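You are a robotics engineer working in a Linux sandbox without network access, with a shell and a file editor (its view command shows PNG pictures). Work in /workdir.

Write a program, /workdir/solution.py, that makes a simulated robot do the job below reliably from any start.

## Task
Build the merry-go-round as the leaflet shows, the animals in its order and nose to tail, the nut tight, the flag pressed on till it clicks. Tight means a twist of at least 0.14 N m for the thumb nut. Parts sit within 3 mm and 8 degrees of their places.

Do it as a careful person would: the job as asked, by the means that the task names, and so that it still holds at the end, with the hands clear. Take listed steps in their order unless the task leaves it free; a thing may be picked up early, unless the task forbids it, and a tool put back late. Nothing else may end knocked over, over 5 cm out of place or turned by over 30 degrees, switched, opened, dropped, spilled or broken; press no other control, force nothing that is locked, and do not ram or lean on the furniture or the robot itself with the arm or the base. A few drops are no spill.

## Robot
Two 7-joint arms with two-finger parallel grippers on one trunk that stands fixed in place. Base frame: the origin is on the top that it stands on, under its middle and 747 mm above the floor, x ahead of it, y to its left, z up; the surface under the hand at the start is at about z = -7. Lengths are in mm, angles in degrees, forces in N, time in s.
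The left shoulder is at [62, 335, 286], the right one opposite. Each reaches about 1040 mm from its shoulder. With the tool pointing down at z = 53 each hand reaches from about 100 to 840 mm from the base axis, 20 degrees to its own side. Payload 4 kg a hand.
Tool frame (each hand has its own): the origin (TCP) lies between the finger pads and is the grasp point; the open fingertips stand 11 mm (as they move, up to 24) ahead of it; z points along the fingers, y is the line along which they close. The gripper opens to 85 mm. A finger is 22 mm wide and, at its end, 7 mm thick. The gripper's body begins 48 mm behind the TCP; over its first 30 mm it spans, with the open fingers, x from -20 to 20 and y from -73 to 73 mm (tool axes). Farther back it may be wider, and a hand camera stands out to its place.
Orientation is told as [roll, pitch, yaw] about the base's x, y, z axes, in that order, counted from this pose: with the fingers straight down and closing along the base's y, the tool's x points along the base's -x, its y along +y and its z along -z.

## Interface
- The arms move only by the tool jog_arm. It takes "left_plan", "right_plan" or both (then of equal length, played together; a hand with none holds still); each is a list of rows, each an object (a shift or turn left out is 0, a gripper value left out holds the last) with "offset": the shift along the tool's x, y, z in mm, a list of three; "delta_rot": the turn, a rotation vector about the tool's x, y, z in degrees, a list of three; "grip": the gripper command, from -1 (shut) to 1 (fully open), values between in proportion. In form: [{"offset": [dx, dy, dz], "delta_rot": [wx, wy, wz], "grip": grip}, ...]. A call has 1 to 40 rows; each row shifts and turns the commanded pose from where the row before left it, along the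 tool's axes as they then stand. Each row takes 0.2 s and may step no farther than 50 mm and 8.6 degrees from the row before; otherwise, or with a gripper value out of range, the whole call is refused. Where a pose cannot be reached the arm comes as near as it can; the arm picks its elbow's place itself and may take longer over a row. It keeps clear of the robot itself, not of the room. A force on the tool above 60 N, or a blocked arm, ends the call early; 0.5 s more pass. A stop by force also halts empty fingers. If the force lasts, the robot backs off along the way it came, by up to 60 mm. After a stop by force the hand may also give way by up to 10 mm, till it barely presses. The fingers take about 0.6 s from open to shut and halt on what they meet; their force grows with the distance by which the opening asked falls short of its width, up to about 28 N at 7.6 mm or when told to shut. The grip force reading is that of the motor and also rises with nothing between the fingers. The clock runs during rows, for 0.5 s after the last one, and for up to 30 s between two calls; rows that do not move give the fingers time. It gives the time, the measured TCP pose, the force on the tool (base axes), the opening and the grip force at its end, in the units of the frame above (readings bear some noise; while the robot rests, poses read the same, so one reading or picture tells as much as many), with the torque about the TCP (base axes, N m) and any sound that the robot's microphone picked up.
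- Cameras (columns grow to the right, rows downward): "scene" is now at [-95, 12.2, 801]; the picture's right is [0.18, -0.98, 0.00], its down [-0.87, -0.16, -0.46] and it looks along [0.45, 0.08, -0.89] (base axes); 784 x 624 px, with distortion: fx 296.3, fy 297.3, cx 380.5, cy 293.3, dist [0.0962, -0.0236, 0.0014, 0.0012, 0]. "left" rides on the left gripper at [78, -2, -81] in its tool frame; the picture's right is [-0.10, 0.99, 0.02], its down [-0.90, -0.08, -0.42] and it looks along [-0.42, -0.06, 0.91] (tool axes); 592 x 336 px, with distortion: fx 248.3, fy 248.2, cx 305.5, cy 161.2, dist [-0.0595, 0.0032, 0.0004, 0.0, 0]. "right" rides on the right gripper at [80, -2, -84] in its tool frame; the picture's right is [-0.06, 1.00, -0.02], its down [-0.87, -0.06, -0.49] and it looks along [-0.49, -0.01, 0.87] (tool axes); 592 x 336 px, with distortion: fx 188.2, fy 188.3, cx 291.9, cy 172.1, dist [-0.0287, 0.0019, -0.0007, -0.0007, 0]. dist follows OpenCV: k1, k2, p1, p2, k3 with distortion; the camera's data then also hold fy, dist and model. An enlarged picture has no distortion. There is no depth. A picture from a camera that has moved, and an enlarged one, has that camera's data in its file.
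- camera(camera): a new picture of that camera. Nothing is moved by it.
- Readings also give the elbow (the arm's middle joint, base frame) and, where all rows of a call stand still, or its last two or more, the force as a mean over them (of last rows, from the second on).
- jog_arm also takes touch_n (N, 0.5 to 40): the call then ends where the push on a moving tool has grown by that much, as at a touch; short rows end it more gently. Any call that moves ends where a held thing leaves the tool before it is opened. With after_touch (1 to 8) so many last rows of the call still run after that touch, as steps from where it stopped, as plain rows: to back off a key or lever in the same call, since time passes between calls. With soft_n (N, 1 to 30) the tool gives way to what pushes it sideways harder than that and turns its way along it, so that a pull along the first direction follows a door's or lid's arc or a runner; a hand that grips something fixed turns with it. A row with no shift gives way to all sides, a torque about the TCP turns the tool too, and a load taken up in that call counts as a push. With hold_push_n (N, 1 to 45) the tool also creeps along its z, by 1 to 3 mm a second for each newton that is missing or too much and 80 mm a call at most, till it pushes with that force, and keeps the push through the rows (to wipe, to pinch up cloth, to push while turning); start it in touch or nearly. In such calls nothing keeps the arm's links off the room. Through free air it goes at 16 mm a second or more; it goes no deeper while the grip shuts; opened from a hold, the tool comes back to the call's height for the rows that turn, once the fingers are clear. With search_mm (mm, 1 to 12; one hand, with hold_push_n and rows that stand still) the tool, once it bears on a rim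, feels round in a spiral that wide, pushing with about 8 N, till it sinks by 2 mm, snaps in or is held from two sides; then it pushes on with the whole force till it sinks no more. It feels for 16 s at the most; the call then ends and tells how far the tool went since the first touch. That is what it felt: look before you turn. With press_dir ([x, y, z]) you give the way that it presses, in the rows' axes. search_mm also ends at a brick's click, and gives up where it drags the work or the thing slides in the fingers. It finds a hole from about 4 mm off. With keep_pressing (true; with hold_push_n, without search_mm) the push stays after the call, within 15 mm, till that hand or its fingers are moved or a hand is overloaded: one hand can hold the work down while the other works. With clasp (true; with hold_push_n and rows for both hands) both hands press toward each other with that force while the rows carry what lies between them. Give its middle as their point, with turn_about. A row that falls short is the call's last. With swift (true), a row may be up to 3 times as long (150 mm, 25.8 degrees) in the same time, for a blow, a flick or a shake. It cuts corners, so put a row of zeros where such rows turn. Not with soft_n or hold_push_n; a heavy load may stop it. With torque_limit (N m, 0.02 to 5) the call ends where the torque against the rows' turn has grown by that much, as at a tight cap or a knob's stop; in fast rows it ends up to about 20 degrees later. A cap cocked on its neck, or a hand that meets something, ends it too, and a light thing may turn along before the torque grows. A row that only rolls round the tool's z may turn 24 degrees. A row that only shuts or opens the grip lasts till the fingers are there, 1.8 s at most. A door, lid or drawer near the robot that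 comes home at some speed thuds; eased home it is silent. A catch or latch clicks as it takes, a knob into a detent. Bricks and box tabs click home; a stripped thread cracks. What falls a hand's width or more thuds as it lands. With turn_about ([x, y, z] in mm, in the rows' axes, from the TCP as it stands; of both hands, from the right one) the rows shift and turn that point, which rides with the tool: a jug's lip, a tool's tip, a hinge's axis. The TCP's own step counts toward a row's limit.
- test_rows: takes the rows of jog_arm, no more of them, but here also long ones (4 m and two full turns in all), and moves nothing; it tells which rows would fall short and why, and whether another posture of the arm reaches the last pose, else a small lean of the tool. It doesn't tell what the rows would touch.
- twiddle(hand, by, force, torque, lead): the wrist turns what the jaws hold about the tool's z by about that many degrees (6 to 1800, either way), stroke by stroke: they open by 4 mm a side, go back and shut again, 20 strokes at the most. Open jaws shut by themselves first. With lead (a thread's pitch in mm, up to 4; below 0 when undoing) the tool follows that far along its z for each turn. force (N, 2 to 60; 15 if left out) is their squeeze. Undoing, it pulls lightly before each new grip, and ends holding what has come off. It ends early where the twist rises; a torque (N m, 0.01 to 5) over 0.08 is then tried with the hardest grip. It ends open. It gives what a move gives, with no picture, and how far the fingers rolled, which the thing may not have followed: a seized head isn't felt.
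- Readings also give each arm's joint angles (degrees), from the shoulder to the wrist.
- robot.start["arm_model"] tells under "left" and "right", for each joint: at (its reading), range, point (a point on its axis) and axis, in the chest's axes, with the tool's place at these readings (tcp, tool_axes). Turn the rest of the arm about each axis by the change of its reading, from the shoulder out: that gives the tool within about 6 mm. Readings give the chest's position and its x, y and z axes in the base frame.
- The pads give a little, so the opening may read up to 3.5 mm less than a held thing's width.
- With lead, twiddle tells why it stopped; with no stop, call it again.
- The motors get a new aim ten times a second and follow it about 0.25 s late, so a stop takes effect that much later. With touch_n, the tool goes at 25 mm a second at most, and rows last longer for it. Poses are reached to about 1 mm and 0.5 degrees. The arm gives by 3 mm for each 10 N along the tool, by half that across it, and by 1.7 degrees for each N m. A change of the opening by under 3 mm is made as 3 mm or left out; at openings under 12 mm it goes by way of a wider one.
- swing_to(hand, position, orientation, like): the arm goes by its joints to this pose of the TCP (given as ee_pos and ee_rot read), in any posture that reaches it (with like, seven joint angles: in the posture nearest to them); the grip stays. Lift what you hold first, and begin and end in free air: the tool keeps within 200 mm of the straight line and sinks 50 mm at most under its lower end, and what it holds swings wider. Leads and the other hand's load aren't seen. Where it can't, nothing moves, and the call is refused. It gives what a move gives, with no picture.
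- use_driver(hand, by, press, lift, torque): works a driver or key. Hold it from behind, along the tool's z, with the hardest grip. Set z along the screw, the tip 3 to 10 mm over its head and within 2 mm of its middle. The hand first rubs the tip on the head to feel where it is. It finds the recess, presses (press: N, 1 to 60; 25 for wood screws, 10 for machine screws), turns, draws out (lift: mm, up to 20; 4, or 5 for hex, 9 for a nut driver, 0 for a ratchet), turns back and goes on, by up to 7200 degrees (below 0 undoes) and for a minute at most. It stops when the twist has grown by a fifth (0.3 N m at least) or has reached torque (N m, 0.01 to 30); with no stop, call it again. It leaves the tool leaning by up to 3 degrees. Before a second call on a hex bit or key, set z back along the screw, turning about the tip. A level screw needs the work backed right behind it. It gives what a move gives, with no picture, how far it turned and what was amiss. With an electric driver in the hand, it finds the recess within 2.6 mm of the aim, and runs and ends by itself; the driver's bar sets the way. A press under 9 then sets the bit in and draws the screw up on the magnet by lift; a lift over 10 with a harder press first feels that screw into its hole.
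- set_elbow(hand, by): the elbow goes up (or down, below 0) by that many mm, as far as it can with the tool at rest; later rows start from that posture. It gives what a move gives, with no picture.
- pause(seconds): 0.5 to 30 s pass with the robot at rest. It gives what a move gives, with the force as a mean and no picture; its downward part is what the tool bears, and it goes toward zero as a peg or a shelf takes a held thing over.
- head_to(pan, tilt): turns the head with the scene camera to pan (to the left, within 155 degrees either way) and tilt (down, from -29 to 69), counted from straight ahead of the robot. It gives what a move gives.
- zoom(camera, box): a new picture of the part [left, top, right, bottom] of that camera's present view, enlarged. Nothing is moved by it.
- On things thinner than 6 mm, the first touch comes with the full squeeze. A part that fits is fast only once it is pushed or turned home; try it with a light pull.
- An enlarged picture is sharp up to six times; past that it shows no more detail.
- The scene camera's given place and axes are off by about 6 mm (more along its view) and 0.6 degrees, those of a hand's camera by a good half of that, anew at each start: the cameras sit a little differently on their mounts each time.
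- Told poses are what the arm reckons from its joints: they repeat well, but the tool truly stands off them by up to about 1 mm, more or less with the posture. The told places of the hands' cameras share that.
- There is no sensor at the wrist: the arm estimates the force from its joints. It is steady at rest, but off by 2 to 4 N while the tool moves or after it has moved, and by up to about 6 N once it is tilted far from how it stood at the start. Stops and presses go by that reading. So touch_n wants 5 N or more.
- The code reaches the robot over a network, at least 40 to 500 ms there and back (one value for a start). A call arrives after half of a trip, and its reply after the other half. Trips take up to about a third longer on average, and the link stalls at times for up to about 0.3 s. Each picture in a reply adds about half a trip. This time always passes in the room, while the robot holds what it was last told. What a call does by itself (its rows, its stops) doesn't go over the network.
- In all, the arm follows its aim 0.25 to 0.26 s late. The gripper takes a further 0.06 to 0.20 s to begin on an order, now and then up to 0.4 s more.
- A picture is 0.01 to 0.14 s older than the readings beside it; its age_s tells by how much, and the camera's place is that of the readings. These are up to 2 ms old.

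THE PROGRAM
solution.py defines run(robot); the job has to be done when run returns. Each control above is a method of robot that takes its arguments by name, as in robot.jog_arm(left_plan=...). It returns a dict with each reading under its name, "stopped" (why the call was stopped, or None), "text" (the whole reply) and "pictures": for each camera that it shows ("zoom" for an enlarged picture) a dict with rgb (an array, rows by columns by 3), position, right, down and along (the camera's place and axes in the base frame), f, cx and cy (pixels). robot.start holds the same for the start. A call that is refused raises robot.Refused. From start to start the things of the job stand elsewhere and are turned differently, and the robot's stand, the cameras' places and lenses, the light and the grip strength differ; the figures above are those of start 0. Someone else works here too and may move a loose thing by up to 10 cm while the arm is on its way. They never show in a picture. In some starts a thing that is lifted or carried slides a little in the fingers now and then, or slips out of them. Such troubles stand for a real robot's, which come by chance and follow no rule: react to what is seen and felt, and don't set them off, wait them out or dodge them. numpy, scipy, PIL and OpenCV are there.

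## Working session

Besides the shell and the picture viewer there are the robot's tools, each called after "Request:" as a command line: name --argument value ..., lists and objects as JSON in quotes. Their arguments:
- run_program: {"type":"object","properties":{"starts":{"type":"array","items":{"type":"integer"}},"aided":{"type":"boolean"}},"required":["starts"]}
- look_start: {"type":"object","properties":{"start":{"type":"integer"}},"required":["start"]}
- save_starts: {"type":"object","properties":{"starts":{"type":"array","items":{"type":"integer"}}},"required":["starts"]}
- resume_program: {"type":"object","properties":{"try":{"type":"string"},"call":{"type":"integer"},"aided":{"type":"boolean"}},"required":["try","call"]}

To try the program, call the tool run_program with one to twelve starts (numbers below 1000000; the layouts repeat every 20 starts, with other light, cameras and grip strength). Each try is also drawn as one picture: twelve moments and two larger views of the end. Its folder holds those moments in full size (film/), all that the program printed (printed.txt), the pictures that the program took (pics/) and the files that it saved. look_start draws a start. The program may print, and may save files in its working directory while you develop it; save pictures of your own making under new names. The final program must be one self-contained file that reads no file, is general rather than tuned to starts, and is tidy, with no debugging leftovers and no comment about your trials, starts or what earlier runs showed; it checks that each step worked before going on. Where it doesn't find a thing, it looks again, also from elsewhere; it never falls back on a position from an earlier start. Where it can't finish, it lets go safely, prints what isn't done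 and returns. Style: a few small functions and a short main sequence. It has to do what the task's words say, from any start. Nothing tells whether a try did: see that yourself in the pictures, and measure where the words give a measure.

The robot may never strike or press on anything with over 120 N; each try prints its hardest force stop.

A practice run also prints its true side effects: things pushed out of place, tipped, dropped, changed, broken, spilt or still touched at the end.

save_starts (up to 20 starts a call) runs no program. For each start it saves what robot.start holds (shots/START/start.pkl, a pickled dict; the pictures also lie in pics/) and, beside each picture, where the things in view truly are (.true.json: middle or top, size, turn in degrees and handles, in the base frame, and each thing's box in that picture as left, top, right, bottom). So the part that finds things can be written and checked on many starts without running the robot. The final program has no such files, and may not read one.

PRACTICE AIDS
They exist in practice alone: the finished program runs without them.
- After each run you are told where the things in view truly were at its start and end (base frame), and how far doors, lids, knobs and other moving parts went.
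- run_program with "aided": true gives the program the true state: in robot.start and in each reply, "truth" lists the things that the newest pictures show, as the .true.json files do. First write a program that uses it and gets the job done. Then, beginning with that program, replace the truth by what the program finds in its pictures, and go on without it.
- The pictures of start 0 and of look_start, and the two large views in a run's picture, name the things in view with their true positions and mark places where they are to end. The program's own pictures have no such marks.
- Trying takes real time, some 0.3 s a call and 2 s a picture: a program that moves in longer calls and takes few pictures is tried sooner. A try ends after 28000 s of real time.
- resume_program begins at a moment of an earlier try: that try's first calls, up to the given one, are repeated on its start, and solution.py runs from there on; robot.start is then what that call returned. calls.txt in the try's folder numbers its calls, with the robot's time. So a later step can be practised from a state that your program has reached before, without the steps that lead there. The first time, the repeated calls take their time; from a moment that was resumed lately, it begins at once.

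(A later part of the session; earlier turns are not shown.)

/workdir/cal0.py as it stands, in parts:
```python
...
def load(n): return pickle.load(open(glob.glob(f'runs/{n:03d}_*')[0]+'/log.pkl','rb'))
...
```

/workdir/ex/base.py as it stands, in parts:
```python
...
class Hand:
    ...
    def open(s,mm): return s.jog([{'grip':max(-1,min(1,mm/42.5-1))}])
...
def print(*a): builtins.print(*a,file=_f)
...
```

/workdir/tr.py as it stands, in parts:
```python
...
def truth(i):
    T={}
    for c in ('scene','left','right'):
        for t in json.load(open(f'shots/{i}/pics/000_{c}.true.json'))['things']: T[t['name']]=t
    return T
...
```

```bash
cd /workdir && ls && cat ex/base.py && cat ex/e6.py
```

```text
cal0.py
cal1.py
ex
lg.sh
mont.py
pics
runs
sh.py
shots
solution.py
start0
t1.py
t2.py
t3.py
t4.py
tr.py
v
x4.npy
import numpy as np, cv2, pickle, time
from scipy.spatial.transform import Rotation as Rot
np.set_printoptions(precision=1,suppress=True,linewidth=200)
DOWN=np.diag([-1.,1,-1])
def turn(axis,deg): return Rot.from_euler(axis,deg,degrees=True).as_matrix()
def axes(yaw,lean=0,side=0): return turn('z',yaw)@turn('x',side)@turn('y',-lean)@DOWN
def postures(side,p,R):
    sh=np.array([60,330*side,286.]); w=p-309.5*R[:,2]-sh; d=np.linalg.norm(w)
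    a,b=420.8,314.3
    if not 245<d<730: return []
    q1=np.degrees(np.arctan2(w[1],w[0])); q4=180-np.degrees(np.arccos((a*a+b*b-d*d)/(2*a*b)))
    q2=np.degrees(np.arccos(w[2]/d)-np.arccos((a*a+d*d-b*b)/(2*a*d)))
    q5,q6,q7=Rot.from_matrix((turn('z',q1)@turn('y',q2+q4)).T@R@turn('z',180)).as_euler('ZYZ',degrees=True)
    out=[]
    for f in (0,1):
        q=np.array([-side*q1,q2,0,q4,side*(q5+180*f),q6*(1-2*f),side*(q7+180*f)])
        q=(q+180)%360-180
        if (abs(q)<[175,126,175,145,175,117,175]).all(): out.append(q)
    return out
LOG=[]
class Hand:
    def __init__(s,robot,name):
        s.robot,s.name,s.side=robot,name,1 if name=='left' else -1; s.note(robot.start); s.grip=1; s.c0=robot.start['pictures'].get(name) or robot.camera(camera=name)['pictures'][name]
    def note(s,r):
        s.last=r; n=s.name
        s.p=np.array(r[n+'_ee_pos']); s.R=turn('xyz',r[n+'_ee_rot'])@DOWN; s.q=np.array(r[n+'_joint angles']); s.w=r[n+'_gripper_width']; s.F=np.array(r.get(n+'_mean force',r[n+'_contact_force']))
        return r
    def extra(s):
        return [l for l in s.last['text'].split('\n') if not l.startswith(('left_','right_','chest','head','left joints','right joints'))]
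    def show(s,tag): print(tag,s.p,np.array(s.last[s.name+'_ee_rot']),'F',s.F,'w',s.w,'q',s.q.round().astype(int),s.extra())
    def rows(s,p,R=None,step=40,dstep=8):
        R=s.R if R is None else R
        rv=Rot.from_matrix(s.R.T@R).as_rotvec(degrees=True); d=np.array(p)-s.p
        n=max(1,int(np.ceil(max(np.linalg.norm(d)/step,np.linalg.norm(rv)/dstep))))
        return [{'offset':((s.R@Rot.from_rotvec(rv*k/n,degrees=True).as_matrix()).T@d/n).tolist(),'delta_rot':(rv/n).tolist()} for k in range(n)]
    def jog(s,rows,**k): return s.note(s.robot.jog_arm(**{s.name+'_plan':rows},**k))
    def move(s,p,R=None,step=40,**k): return s.jog(s.rows(p,R,step),**k)
    def open(s,mm): return s.jog([{'grip':max(-1,min(1,mm/42.5-1))}])
    def swing(s,p,R):
        qs=postures(s.side,np.array(p,float),R)
        k={}
        if qs: k['like']=min(qs,key=lambda q:abs(q-s.q).max()).tolist()
        else: print('no posture')
        try: s.note(s.robot.swing_to(hand=s.name,position=list(map(float,p)),orientation=Rot.from_matrix(R@DOWN).as_euler('xyz',degrees=True).tolist(),**k))
        except s.robot.Refused as e: print('refused',e); return False
        return True
    def keep(s,pic,tag):
        pic=dict(pic,tag=tag,hand=s.name,p=s.p,R=s.R,w=s.w,q=s.q); LOG.append(pic); return pic
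    def shot(s,tag=''):
        s.pic=s.keep(s.robot.camera(camera=s.name)['pictures'][s.name],tag); return s.pic
    def zoom(s,pt,rad,tag=''):
        c=s.c0; R0=turn('xyz',s.robot.start[s.name+'_ee_rot'])@DOWN
        loc=R0@(s.R.T@(np.array(pt)-s.p))+s.robot.start[s.name+'_ee_pos']-c['position']
        v=np.array([c['right'],c['down'],c['along']])@loc
        u=cv2.projectPoints(v[None],np.zeros(3),np.zeros(3),np.array([[c['f'],0,c['cx']],[0,c['fy'],c['cy']],[0,0,1]]),np.array(c['dist']))[0].ravel()
        h=max(28,rad*c['f']/v[2]); w=h*592/336
        box=[int(max(0,u[0]-w)),int(max(0,u[1]-h)),int(min(592,u[0]+w)),int(min(336,u[1]+h))]
        try: return s.keep(s.robot.zoom(camera=s.name,box=box)['pictures']['zoom'],tag)
        except s.robot.Refused as e: print('zoom refused',box,e)
def dump(): pickle.dump(LOG,open('log.pkl','wb'))
import builtins
_f=open('log.txt','w',buffering=1)
def print(*a): builtins.print(*a,file=_f)
UP=np.array([0,0,1.])
def tru(h,*names):
    r=h.robot.camera(camera='scene'); T={t['name'].split()[-1]:t for t in r['truth']}
    for n in names: print('  TRUE',n,[T[n][k] for k in ('centre','yaw','tilt','foot_top_z')] if n in T else None)
    return T
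def over(h,pt,R,g,height): 
    h.move(np.r_[h.p[:2],max(h.p[2],240)]); p=np.array(pt)-R@g; h.swing(np.r_[p[:2],240],R); h.move(p+UP*height,R); h.move(p+UP*height,R)
def run(robot):
  try:
    L,R=Hand(robot,'left'),Hand(robot,'right')
    T={t['name'].split()[-1]:t for t in robot.start['truth']}
    B=np.array([266.3,-11,-4]); L.swing([350,330,280],axes(-135))
    def ring(h,n,yaw,lean,g,depth,yaw2,down):
        t=T[n]; A=axes(yaw,lean); g=np.array(g,float); pt=np.r_[t['centre'][:2],t['foot_top_z'][1]-depth]
        h.open(38); over(h,pt,A,g,50); h.zoom(np.array(t['centre']),t['size'][0]*.5+15,n); h.move(pt-A@g,A,step=10); h.open(0); g=h.R.T@(np.r_[pt[:2],t['foot_top_z'][0]]-h.p); h.move(h.p+UP*50,step=10)
        A=axes(yaw2,lean); over(h,B+UP*162,A,g,5); h.show(n); assert h.w>5; p0=h.p.copy()
        for d in down:
            h.move(p0-UP*d,A,step=4,touch_n=12); print('  ',d,h.p-p0,h.F,h.extra())
        if n=='nut': tru(h,n)
        h.open(42); h.move(h.p-A[:,2]*50); tru(h,n,'base'); h.move(np.r_[h.p[:2],240]); h.move([350,300*h.side,240])
    ring(R,'collar',150,36,(7,0,20),4,135,(147,))
    T['deck']['centre'][1]=181.4
    ring(L,'deck',-135,36,(3,0,13),4,-135,(22,30,40,70,138))
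    for k,n in enumerate(('horse','elephant')):
      t=tru(R)[n]; u=turn('z',t['yaw'])[:,0]; o=np.r_[t['centre'][:2],10.]+u*[0,-3,.4,.8][k]
      yaw=t['yaw'] if abs(t['yaw'])>90 else t['yaw']+180
      lean=[30,20][k]
      A=axes(yaw,lean); g=np.array([0,0,14.]); pt=o+UP*34-turn('z',yaw)[:,0]*6*k
      R.open(30); over(R,pt,A,g,50); R.move(pt-A@g,A,step=10); R.open(0); g=R.R.T@(o-R.p)
      R.move(R.p+UP*16,step=2)
      D=tru(R,'deck')['deck']; a=D['yaw']+[0,90,180,270][k]+90
      slot=np.r_[B[:2],36.2]+turn('z',a)[:,0]*50.2
      A=axes(a+90+yaw-t['yaw'],lean)
      over(R,slot,A,g,14); R.show('above'); tru(R,n,'deck')
      R.move(R.p-UP*18,step=1,touch_n=7); R.show('in'); print('nominal',slot-A@g)
      if R.p[2]>(slot-A@g)[2]+3:
        R.jog([{}]*5,hold_push_n=8,search_mm=3); R.show('search')
      R.open(20); R.move(R.p-A[:,2]*50); tru(R,n,'deck','base'); R.move(R.p+UP*100)
    T.update(tru(R))
    ring(R,'column',170,30,(3,0,13),10,135,(30,50,110))
    ring(L,'roof',-160,30,(3,0,16),3,-135,(30,66))
    ring(R,'nut',180,15,(3,0,20),7,135,(30,))
    print('NUT ON',R.last['time_s'])
    t=tru(R,'nut')['nut']; A=axes(180); g=np.array([0,0,20.]); pt=np.r_[B[:2],t['centre'][2]]
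    over(R,pt,A,g,40); R.zoom(pt,30,'nut'); R.move(pt-A@g,A,step=10)
    for k in range(3):
        R.note(robot.twiddle(hand='right',by=720,force=15,torque=.2,lead=1.5)); R.show('tw'); tru(R,'nut','base','roof','deck'); R.zoom(pt,30,'nut')
  finally: dump()
```

```bash
cd /workdir && cat cal0.py cal1.py t3.py tr.py sh.py mont.py lg.sh; ls runs runs/010_start10 shots/0 shots/0/pics
```

```text
import pickle,cv2,numpy as np,glob,time
from scipy.spatial.transform import Rotation as Rot
from scipy.optimize import least_squares
np.set_printoptions(precision=2,suppress=True,linewidth=200)
def load(n): return pickle.load(open(glob.glob(f'runs/{n:03d}_*')[0]+'/log.pkl','rb'))
def K(p): return np.array([[p['f'],0,p['cx']],[0,p.get('fy',p['f']),p['cy']],[0,0,1]])
def D(p): return np.array(p.get('dist',np.zeros(5)),float)
def pose(p,x):
    A=np.array([p['right'],p['down'],p['along']]).T
    A=Rot.from_matrix(A).as_matrix()
    return p['position']+A@x[:3],A@Rot.from_rotvec(x[3:6],degrees=True).as_matrix()
def proj(p,x,P):
    c,A=pose(p,x); v=(np.reshape(P,(-1,3))-c)@A
    return cv2.projectPoints(v,np.zeros(3),np.zeros(3),K(p),D(p))[0].reshape(np.shape(P)[:-1]+(2,))
def rect(p,x,o,u,v,w,h,res):
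    a,b=np.meshgrid(np.arange(-w,w,res),np.arange(h,-h,-res))
    uv=proj(p,x,np.array(o)+a[...,None]*u+b[...,None]*v).astype(np.float32)
    return cv2.remap(p['rgb'],uv[...,0],uv[...,1],cv2.INTER_CUBIC)[...,::-1].copy()
def grid(im,w,h,res,step=10,off=(0,0)):
    o=im.copy()
    for a in np.arange(-1000,1000,step):
        X=int(round((a-off[0]+w)/res));Y=int(round((h-a+off[1])/res))
        if 0<=X<im.shape[1]: cv2.line(o,(X,0),(X,9999),(0,255,0)); cv2.putText(im,str(a),(X,10),0,.35,(0,255,255));cv2.putText(o,str(a),(X,10),0,.35,(0,255,255))
        if 0<=Y<im.shape[0]: cv2.line(o,(0,Y),(9999,Y),(0,255,0)); cv2.putText(im,str(a),(0,Y),0,.35,(0,255,255));cv2.putText(o,str(a),(0,Y),0,.35,(0,255,255))
    return cv2.addWeighted(im,.75,o,.25,0)
def sift(V,n=6,sh=0):
    s=cv2.SIFT_create(contrastThreshold=0.02,enable_precise_upscale=True); F=[]
    for p in V:
        g=cv2.cvtColor(p['rgb'],cv2.COLOR_RGB2GRAY); k,d=s.detectAndCompute(g,None)
        uv=np.array([a.pt for a in k])+sh; F.append((np.c_[cv2.undistortPoints(uv[:,None],K(p),D(p))[:,0],np.ones(len(uv))],d))
    M=[]
    for i in range(len(V)):
        for j in range(i):
            m=[a for a,b in cv2.BFMatcher().knnMatch(F[i][1],F[j][1],k=2) if a.distance<.75*b.distance]
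            M.append([i,j,F[i][0][[a.queryIdx for a in m]],F[j][0][[a.trainIdx for a in m]]])
    def res(x):
        P=[pose(p,x) for p in V];o=[]
        for i,j,a,b in M:
            sc=[1,1,1+x[6]/100] if len(x)>6 else 1
            a=a*sc@P[i][1].T;b=b*sc@P[j][1].T;t=P[i][0]-P[j][0]
            na,nb=np.cross(t,a),np.cross(t,b)
            o.append((na*b).sum(1)/np.sqrt((na**2).sum(1)+(nb**2).sum(1))*200)
        return o
    x=np.zeros(n)
    for th in (8,2,1):
        for m,r in zip(M,res(x)): k=abs(r)<th; m[2],m[3]=m[2][k],m[3][k]
        x=least_squares(lambda x:np.concatenate(res(x)),x,loss='cauchy',f_scale=th/4).x
    r=np.concatenate(res(x)); print(x,len(r),r.std().round(3),[len(m[2]) for m in M])
    return x
if __name__=='__main__':
    L=load(4); V=[p for p in L if p['tag']=='cal']
    sift(V);sift(V,7);sift(V,7,.5);sift(V[:5]);sift(V[3:]);sift(V[::2]);sift(V[1::2])
from cal0 import *
from mont import mont
def edges(p,uv,n,r):
    im=cv2.GaussianBlur(p['rgb'].astype(np.float32),(0,0),.8)
    s=np.arange(-r,r+.1,.5); q=(uv[:,None]+n[:,None]*s[:,None]).astype(np.float32)
    pr=cv2.remap(im,q[...,0],q[...,1],cv2.INTER_LINEAR,borderMode=cv2.BORDER_REPLICATE)
    g=np.linalg.norm(np.gradient(pr,axis=1),axis=2); k=np.clip((g*np.exp(-.5*(s/r)**2)).argmax(1),1,len(s)-2); i=np.arange(len(k))
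    a,b,c=g[i,k-1],g[i,k],g[i,k+1]
    return uv+n*(s[k]+.25*np.clip((a-c)/(a-2*b+c-1e-6),-1,1))[:,None]
a=np.linspace(0,2*np.pi,60,endpoint=False); U=np.c_[np.cos(a),np.sin(a),0*a]; Tn=np.c_[-np.sin(a),np.cos(a),0*a]
def meas(p,x,c,rs,r):
    P=np.vstack([c+U*q for q in rs]);T=np.vstack([Tn for q in rs]); uv=proj(p,x,P);t=proj(p,x,P+T*.1)-uv;n=np.c_[t[:,1],-t[:,0]];n/=np.linalg.norm(n,axis=1)[:,None]
    return edges(p,uv,n,r),n
if __name__=='__main__':
    L=load(4); V=[p for p in L if p['tag'] in('col','nut')]
    x=np.r_[-0.6,1.85,5.11,-0.15,0.27,-0.2, 286,-251,54,11,4.5, 283,-382,23,14,4.3]
    def pts(x,p): y=x[6:11] if p['tag']=='col' else x[11:16]; return y[:3],y[3:]
    for r in (12,8,5,3,2):
        E=[meas(p,x,*pts(x,p),r) for p in V]
        def res(x): return [((proj(p,x,np.vstack([pts(x,p)[0]+U*q for q in pts(x,p)[1]]))-e)*n).sum(1)*np.linalg.norm(p['position']-pts(x,p)[0])/p['f'] for p,(e,n) in zip(V,E)]
        x=least_squares(lambda x:np.concatenate(res(x)),x,loss='cauchy',f_scale=r/20).x
        print(x,np.array([np.median(abs(q)) for q in res(x)]))
    np.save('x4.npy',x[:6]); ims=[]
    for k,pl in ((35,'x'),(37,'x'),(41,'y'),(43,'y'),(45,'y')):
        p=L[k];o,R,w=p['other']
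        if k==35: continue
        ims.append(grid(cv2.convertScaleAbs(rect(p,x,o-70*R[:,2],R[:,0] if pl=='x' else R[:,1],-R[:,2],110,110,.35),alpha=2),110,110,.35,10,(0,70)))
    mont(ims,'v/a.png',2)
from cal0 import *
from mont import mont
from tr import truth
L=load(4);x=np.load('x4.npy');T=truth(10);ims=[]
for k in range(15,19):
    p=L[k];t=T['wooden '+p['tag']];a=np.radians(t['yaw']);u=np.array([np.cos(a),np.sin(a),0]);n=np.array([-u[1],u[0],0]);o=np.array([*t['centre'][:2],10.])
    n*=np.sign(n@(p['position']-o))
    ims.append(grid(cv2.convertScaleAbs(rect(p,x,o+5*n+[0,0,25],u,np.array([0,0,1]),32,35,.16),alpha=1.5),32,35,.16,10,(0,25)))
p=L[33];o=np.array([266,-11,-4.]);n=p['position']-o;n[2]=0;n/=np.linalg.norm(n);u=np.array([-n[1],n[0],0])
ims.append(grid(rect(p,x,o+[0,0,145],u,np.array([0,0,1]),20,22,.1),20,22,.1,5,(0,145)))
p=L[25];ims.append(grid(rect(p,x,[188,-222,4],np.array([1,0,0]),np.array([0,1,0]),32,35,.16),32,35,.16,10))
mont(ims,'v/a.png',3)
import json,pickle,sys,glob
def truth(i):
    T={}
    for c in ('scene','left','right'):
        for t in json.load(open(f'shots/{i}/pics/000_{c}.true.json'))['things']: T[t['name']]=t
    return T
if __name__=='__main__':
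    A={i:truth(i) for i in range(20)}
    names=[]
    for i in A:
        for n in A[i]:
            if n not in names: names.append(n)
    for n in names:
        print(n)
        for i in A:
            if n in A[i]:
                t=A[i][n]; print('  ',i,[int(x) for x in t['centre']],[int(x) for x in t.get('size',[])],t.get('yaw'),t.get('tilt'),t.get('foot_top_z'))
    for i in range(20):
        d=pickle.load(open(f'shots/{i}/start.pkl','rb'))
        print(i,d['left_ee_pos'],d['left_ee_rot'],d['right_ee_pos'],d['right_ee_rot'],d['head pan, tilt'],d['pictures']['scene']['position'],[d['pictures'][c]['f'] for c in ('scene','left','right')])
import sys,pickle,cv2,numpy as np,glob
from mont import mont
run=glob.glob(f'runs/{int(sys.argv[1]):03d}_*')[0]
L=pickle.load(open(run+'/log.pkl','rb'))
cols=int(sys.argv[2]); tags=sys.argv[3:]
ims=[]
for k,p in enumerate(L):
    if p['tag'] in tags or str(k) in tags:
        im=np.ascontiguousarray(p['rgb'][::-1,::-1,::-1]); cv2.putText(im,f"{k} {p['tag']}",(3,14),0,.5,(0,0,255),1); ims.append(im)
mont(ims,'v/a.png',cols)
import sys,cv2,numpy as np,os
def mont(files,out,cols=2,w=None,label=True):
    ims=[cv2.imread(f) if isinstance(f,str) else f.copy() for f in files]
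    if w: ims=[cv2.resize(i,(w,int(i.shape[0]*w/i.shape[1])),interpolation=cv2.INTER_AREA) for i in ims]
    H=max(i.shape[0] for i in ims);W=max(i.shape[1] for i in ims)
    o=np.zeros((H*((len(ims)+cols-1)//cols),W*cols,3),np.uint8)
    for k,i in enumerate(ims):
        if label and isinstance(files[k],str): cv2.putText(i,os.path.basename(files[k])[:-4],(3,14),0,0.5,(0,0,255),1)
        o[k//cols*H:k//cols*H+i.shape[0],k%cols*W:k%cols*W+i.shape[1]]=i
    cv2.imwrite(out,o)
if __name__=='__main__':
    mont(sys.argv[4:],sys.argv[1],int(sys.argv[2]),int(sys.argv[3]) or None)
cat runs/$(printf %03d $1)_*/log.txt | sed "s/the force on the tool changed by as much as was asked/TOUCH/; s/; the commanded pose now lies on the row's line, as far along as the tool got//; s/time_s: //; s/\.0,/,/g; s/\.0\]/]/g; s/  */ /g"
runs:
002_start3
003_start3
004_start10
005_start10
006_start10
007_start10
008_start10
009_start10
009_start16
009_start18
009_start8
010_start10

runs/010_start10:
calls.txt
film
film.png
log.pkl
log.txt
pics
printed.txt
solution.py

shots/0:
pics
start.pkl

shots/0/pics:
000_left.json
000_left.png
000_left.true.json
000_right.json
000_right.png
000_right.true.json
000_scene.json
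000_scene.png
000_scene.true.json
```

```bash
cd /workdir && python sh.py 10 2 collar deck column roof nut && python -c "
import pickle
L=pickle.load(open('runs/010_start10/log.pkl','rb'));print([(i,p['tag']) for i,p in enumerate(L)])"
```

```text
[(0, 'collar'), (1, 'deck'), (2, 'column'), (3, 'roof'), (4, 'nut'), (5, 'nut'), (6, 'nut'), (7, 'nut'), (8, 'nut')]
```

View /workdir/start0/pics/000_scene.png

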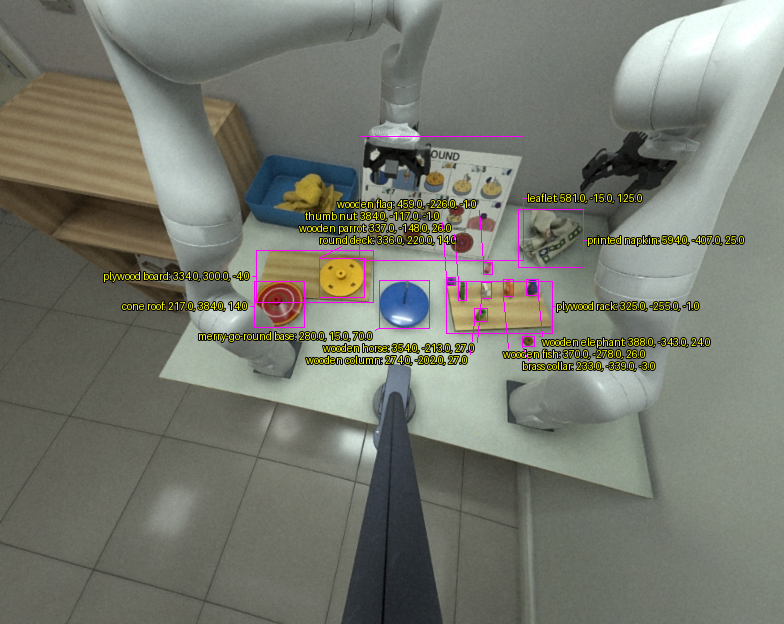

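View /workdir/runs/010_start10/film.png

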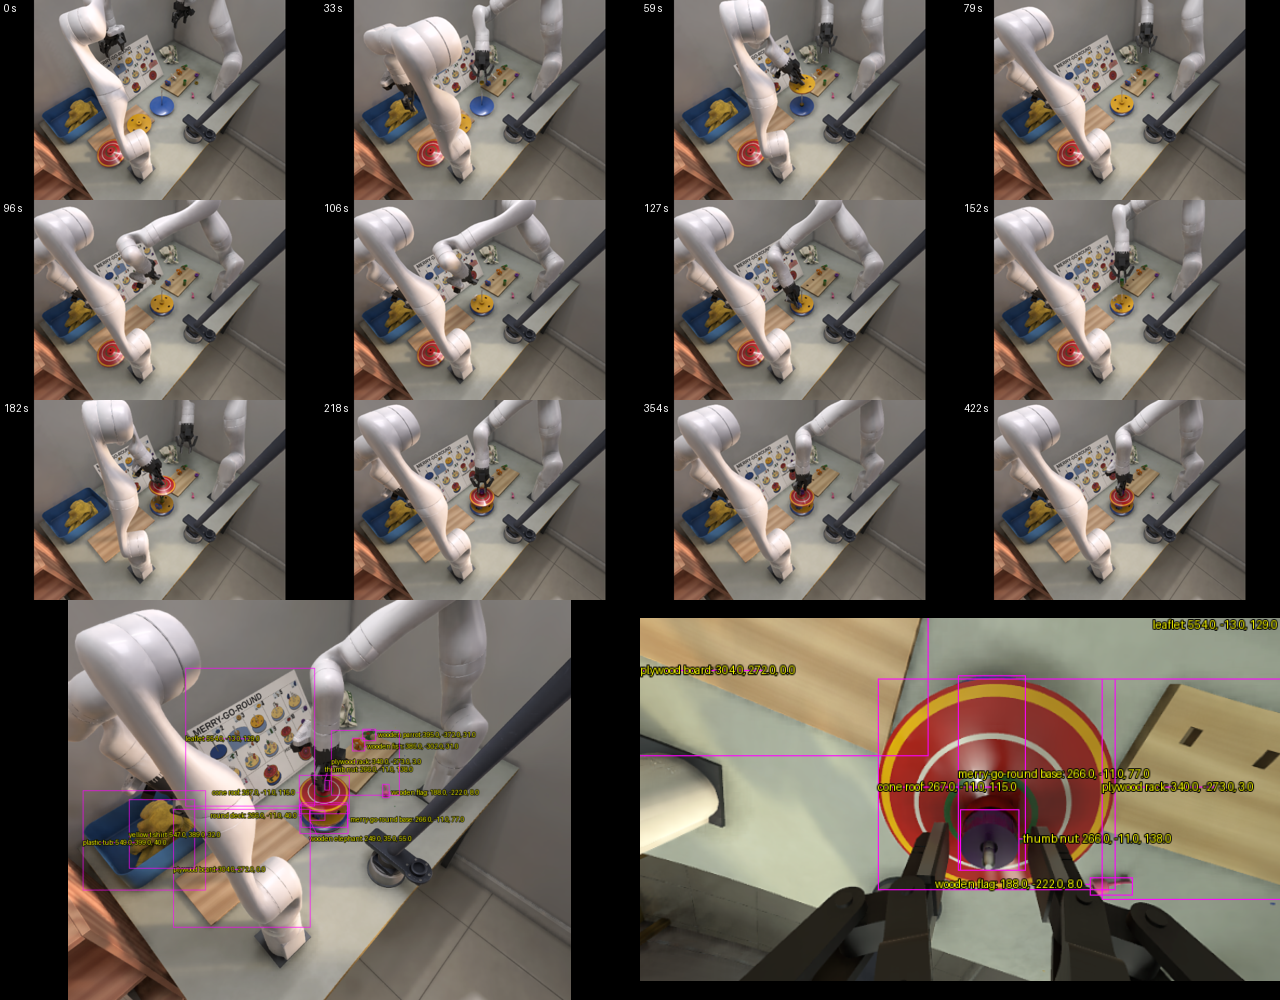

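View /workdir/v/a.png

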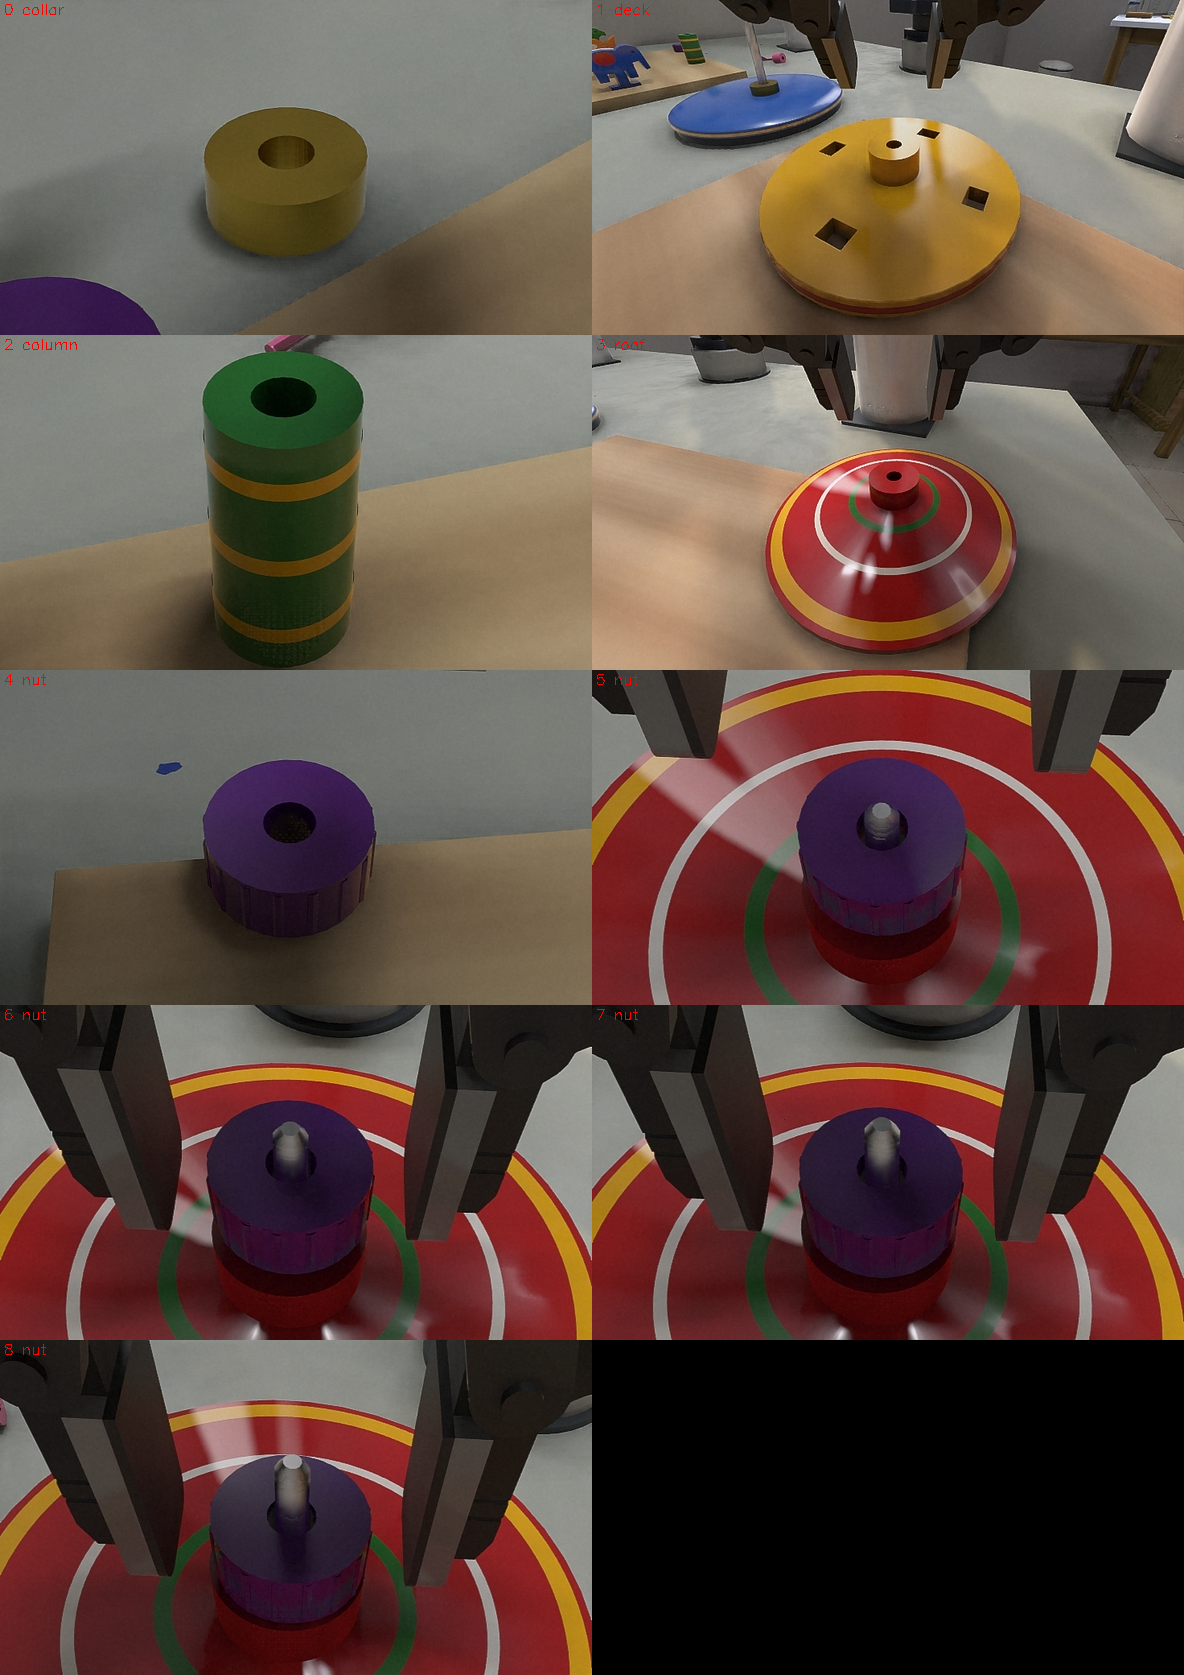

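```bash
cd /workdir && python - <<'E'
from tr import truth
for i in range(20):
    T=truth(i); t=T.get('wooden flag'); print(i,t and {k:t[k] for k in t if k not in('name','box')})
import pickle
L=pickle.load(open('runs/004_start10/log.pkl','rb'));print([(i,p['tag']) for i,p in enumerate(L)])
E
tail -5 runs/010_start10/calls.txt; cp v/a.png v/b.png
```

```text
0 {'centre': [459.0, -226.0, -1.0], 'size': [29.0, 17.0, 44.0], 'yaw': 67.0, 'tilt': 96, 'foot_top_z': [-14.0, 12.0]}
1 {'centre': [208.0, -221.0, 8.0], 'size': [28.0, 17.0, 44.0], 'yaw': 57.0, 'tilt': 96, 'foot_top_z': [-10.0, 27.0]}
2 {'centre': [413.0, -383.0, 3.0], 'size': [29.0, 17.0, 44.0], 'yaw': -3.0, 'tilt': 96, 'foot_top_z': [-10.0, 16.0]}
3 {'centre': [254.0, -373.0, -2.0], 'size': [28.0, 17.0, 42.0], 'yaw': -26.0, 'tilt': 96, 'foot_top_z': [-14.0, 11.0]}
4 {'centre': [473.0, -186.0, 6.0], 'size': [32.0, 19.0, 49.0], 'yaw': 94.0, 'tilt': 96, 'foot_top_z': [-8.0, 20.0]}
5 {'centre': [378.0, -295.0, 15.0], 'size': [29.0, 17.0, 44.0], 'yaw': -156.0, 'tilt': 95, 'foot_top_z': [2.0, 28.0]}
6 {'centre': [152.0, -192.0, 3.0], 'size': [29.0, 17.0, 44.0], 'yaw': 104.0, 'tilt': 95, 'foot_top_z': [-15.0, 22.0]}
7 {'centre': [220.0, -416.0, 4.0], 'size': [29.0, 17.0, 44.0], 'yaw': -45.0, 'tilt': 96, 'foot_top_z': [-8.0, 17.0]}
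8 {'centre': [221.0, -190.0, 5.0], 'size': [31.0, 19.0, 48.0], 'yaw': -133.0, 'tilt': 95, 'foot_top_z': [-11.0, 20.0]}
9 {'centre': [203.0, -238.0, -1.0], 'size': [31.0, 19.0, 47.0], 'yaw': 103.0, 'tilt': 96, 'foot_top_z': [-14.0, 13.0]}
10 {'centre': [188.0, -222.0, 8.0], 'size': [30.0, 18.0, 46.0], 'yaw': 29.0, 'tilt': 97, 'foot_top_z': [-12.0, 28.0]}
11 {'centre': [212.0, -235.0, 0.0], 'size': [28.0, 17.0, 43.0], 'yaw': 138.0, 'tilt': 95, 'foot_top_z': [-16.0, 16.0]}
12 {'centre': [431.0, -67.0, 9.0], 'size': [32.0, 19.0, 49.0], 'yaw': -99.0, 'tilt': 74, 'foot_top_z': [-10.0, 29.0]}
13 {'centre': [298.0, -74.0, 6.0], 'size': [28.0, 17.0, 43.0], 'yaw': -155.0, 'tilt': 96, 'foot_top_z': [-6.0, 19.0]}
14 {'centre': [416.0, -222.0, 1.0], 'size': [28.0, 17.0, 44.0], 'yaw': -163.0, 'tilt': 96, 'foot_top_z': [-17.0, 19.0]}
15 {'centre': [381.0, -365.0, 15.0], 'size': [29.0, 17.0, 44.0], 'yaw': -69.0, 'tilt': 96, 'foot_top_z': [2.0, 28.0]}
16 {'centre': [279.0, -367.0, -3.0], 'size': [29.0, 17.0, 45.0], 'yaw': 58.0, 'tilt': 96, 'foot_top_z': [-16.0, 10.0]}
17 {'centre': [325.0, -5.0, 14.0], 'size': [32.0, 19.0, 50.0], 'yaw': 34.0, 'tilt': 72, 'foot_top_z': [-7.0, 35.0]}
18 {'centre': [396.0, -391.0, -2.0], 'size': [29.0, 17.0, 45.0], 'yaw': 44.0, 'tilt': 96, 'foot_top_z': [-15.0, 11.0]}
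19 {'centre': [177.0, -212.0, 3.0], 'size': [28.0, 17.0, 43.0], 'yaw': -151.0, 'tilt': 95, 'foot_top_z': [-11.0, 16.0]}
[(0, 'cal'), (1, 'col'), (2, 'cal'), (3, 'col'), (4, 'cal'), (5, 'col'), (6, 'cal'), (7, 'col'), (8, 'cal'), (9, 'col'), (10, 'cal'), (11, 'cal'), (12, 'col'), (13, 'cal'), (14, 'col'), (15, 'horse'), (16, 'elephant'), (17, 'parrot'), (18, 'fish'), (19, 'horse'), (20, 'elephant'), (21, 'parrot'), (22, 'fish'), (23, 'flag'), (24, 'flag'), (25, 'flag'), (26, 'nut'), (27, 'nut'), (28, 'nut'), (29, 'tip'), (30, 'base'), (31, 'tip'), (32, 'base'), (33, 'tip'), (34, 'base'), (35, 'grip'), (36, 'fing'), (37, 'grip'), (38, 'fing'), (39, 'grip'), (40, 'fing'), (41, 'grip'), (42, 'fing'), (43, 'grip'), (44, 'fing'), (45, 'grip'), (46, 'fing')]
157 354.3 s camera
158 354.6 s zoom
159 421.6 s twiddle
160 421.8 s camera
161 422.1 s zoom
```

```bash
cd /workdir && python sh.py 4 2 flag tip 30 34 && cp v/a.png v/b.png && python t3.py
```

```text
(no output)
```

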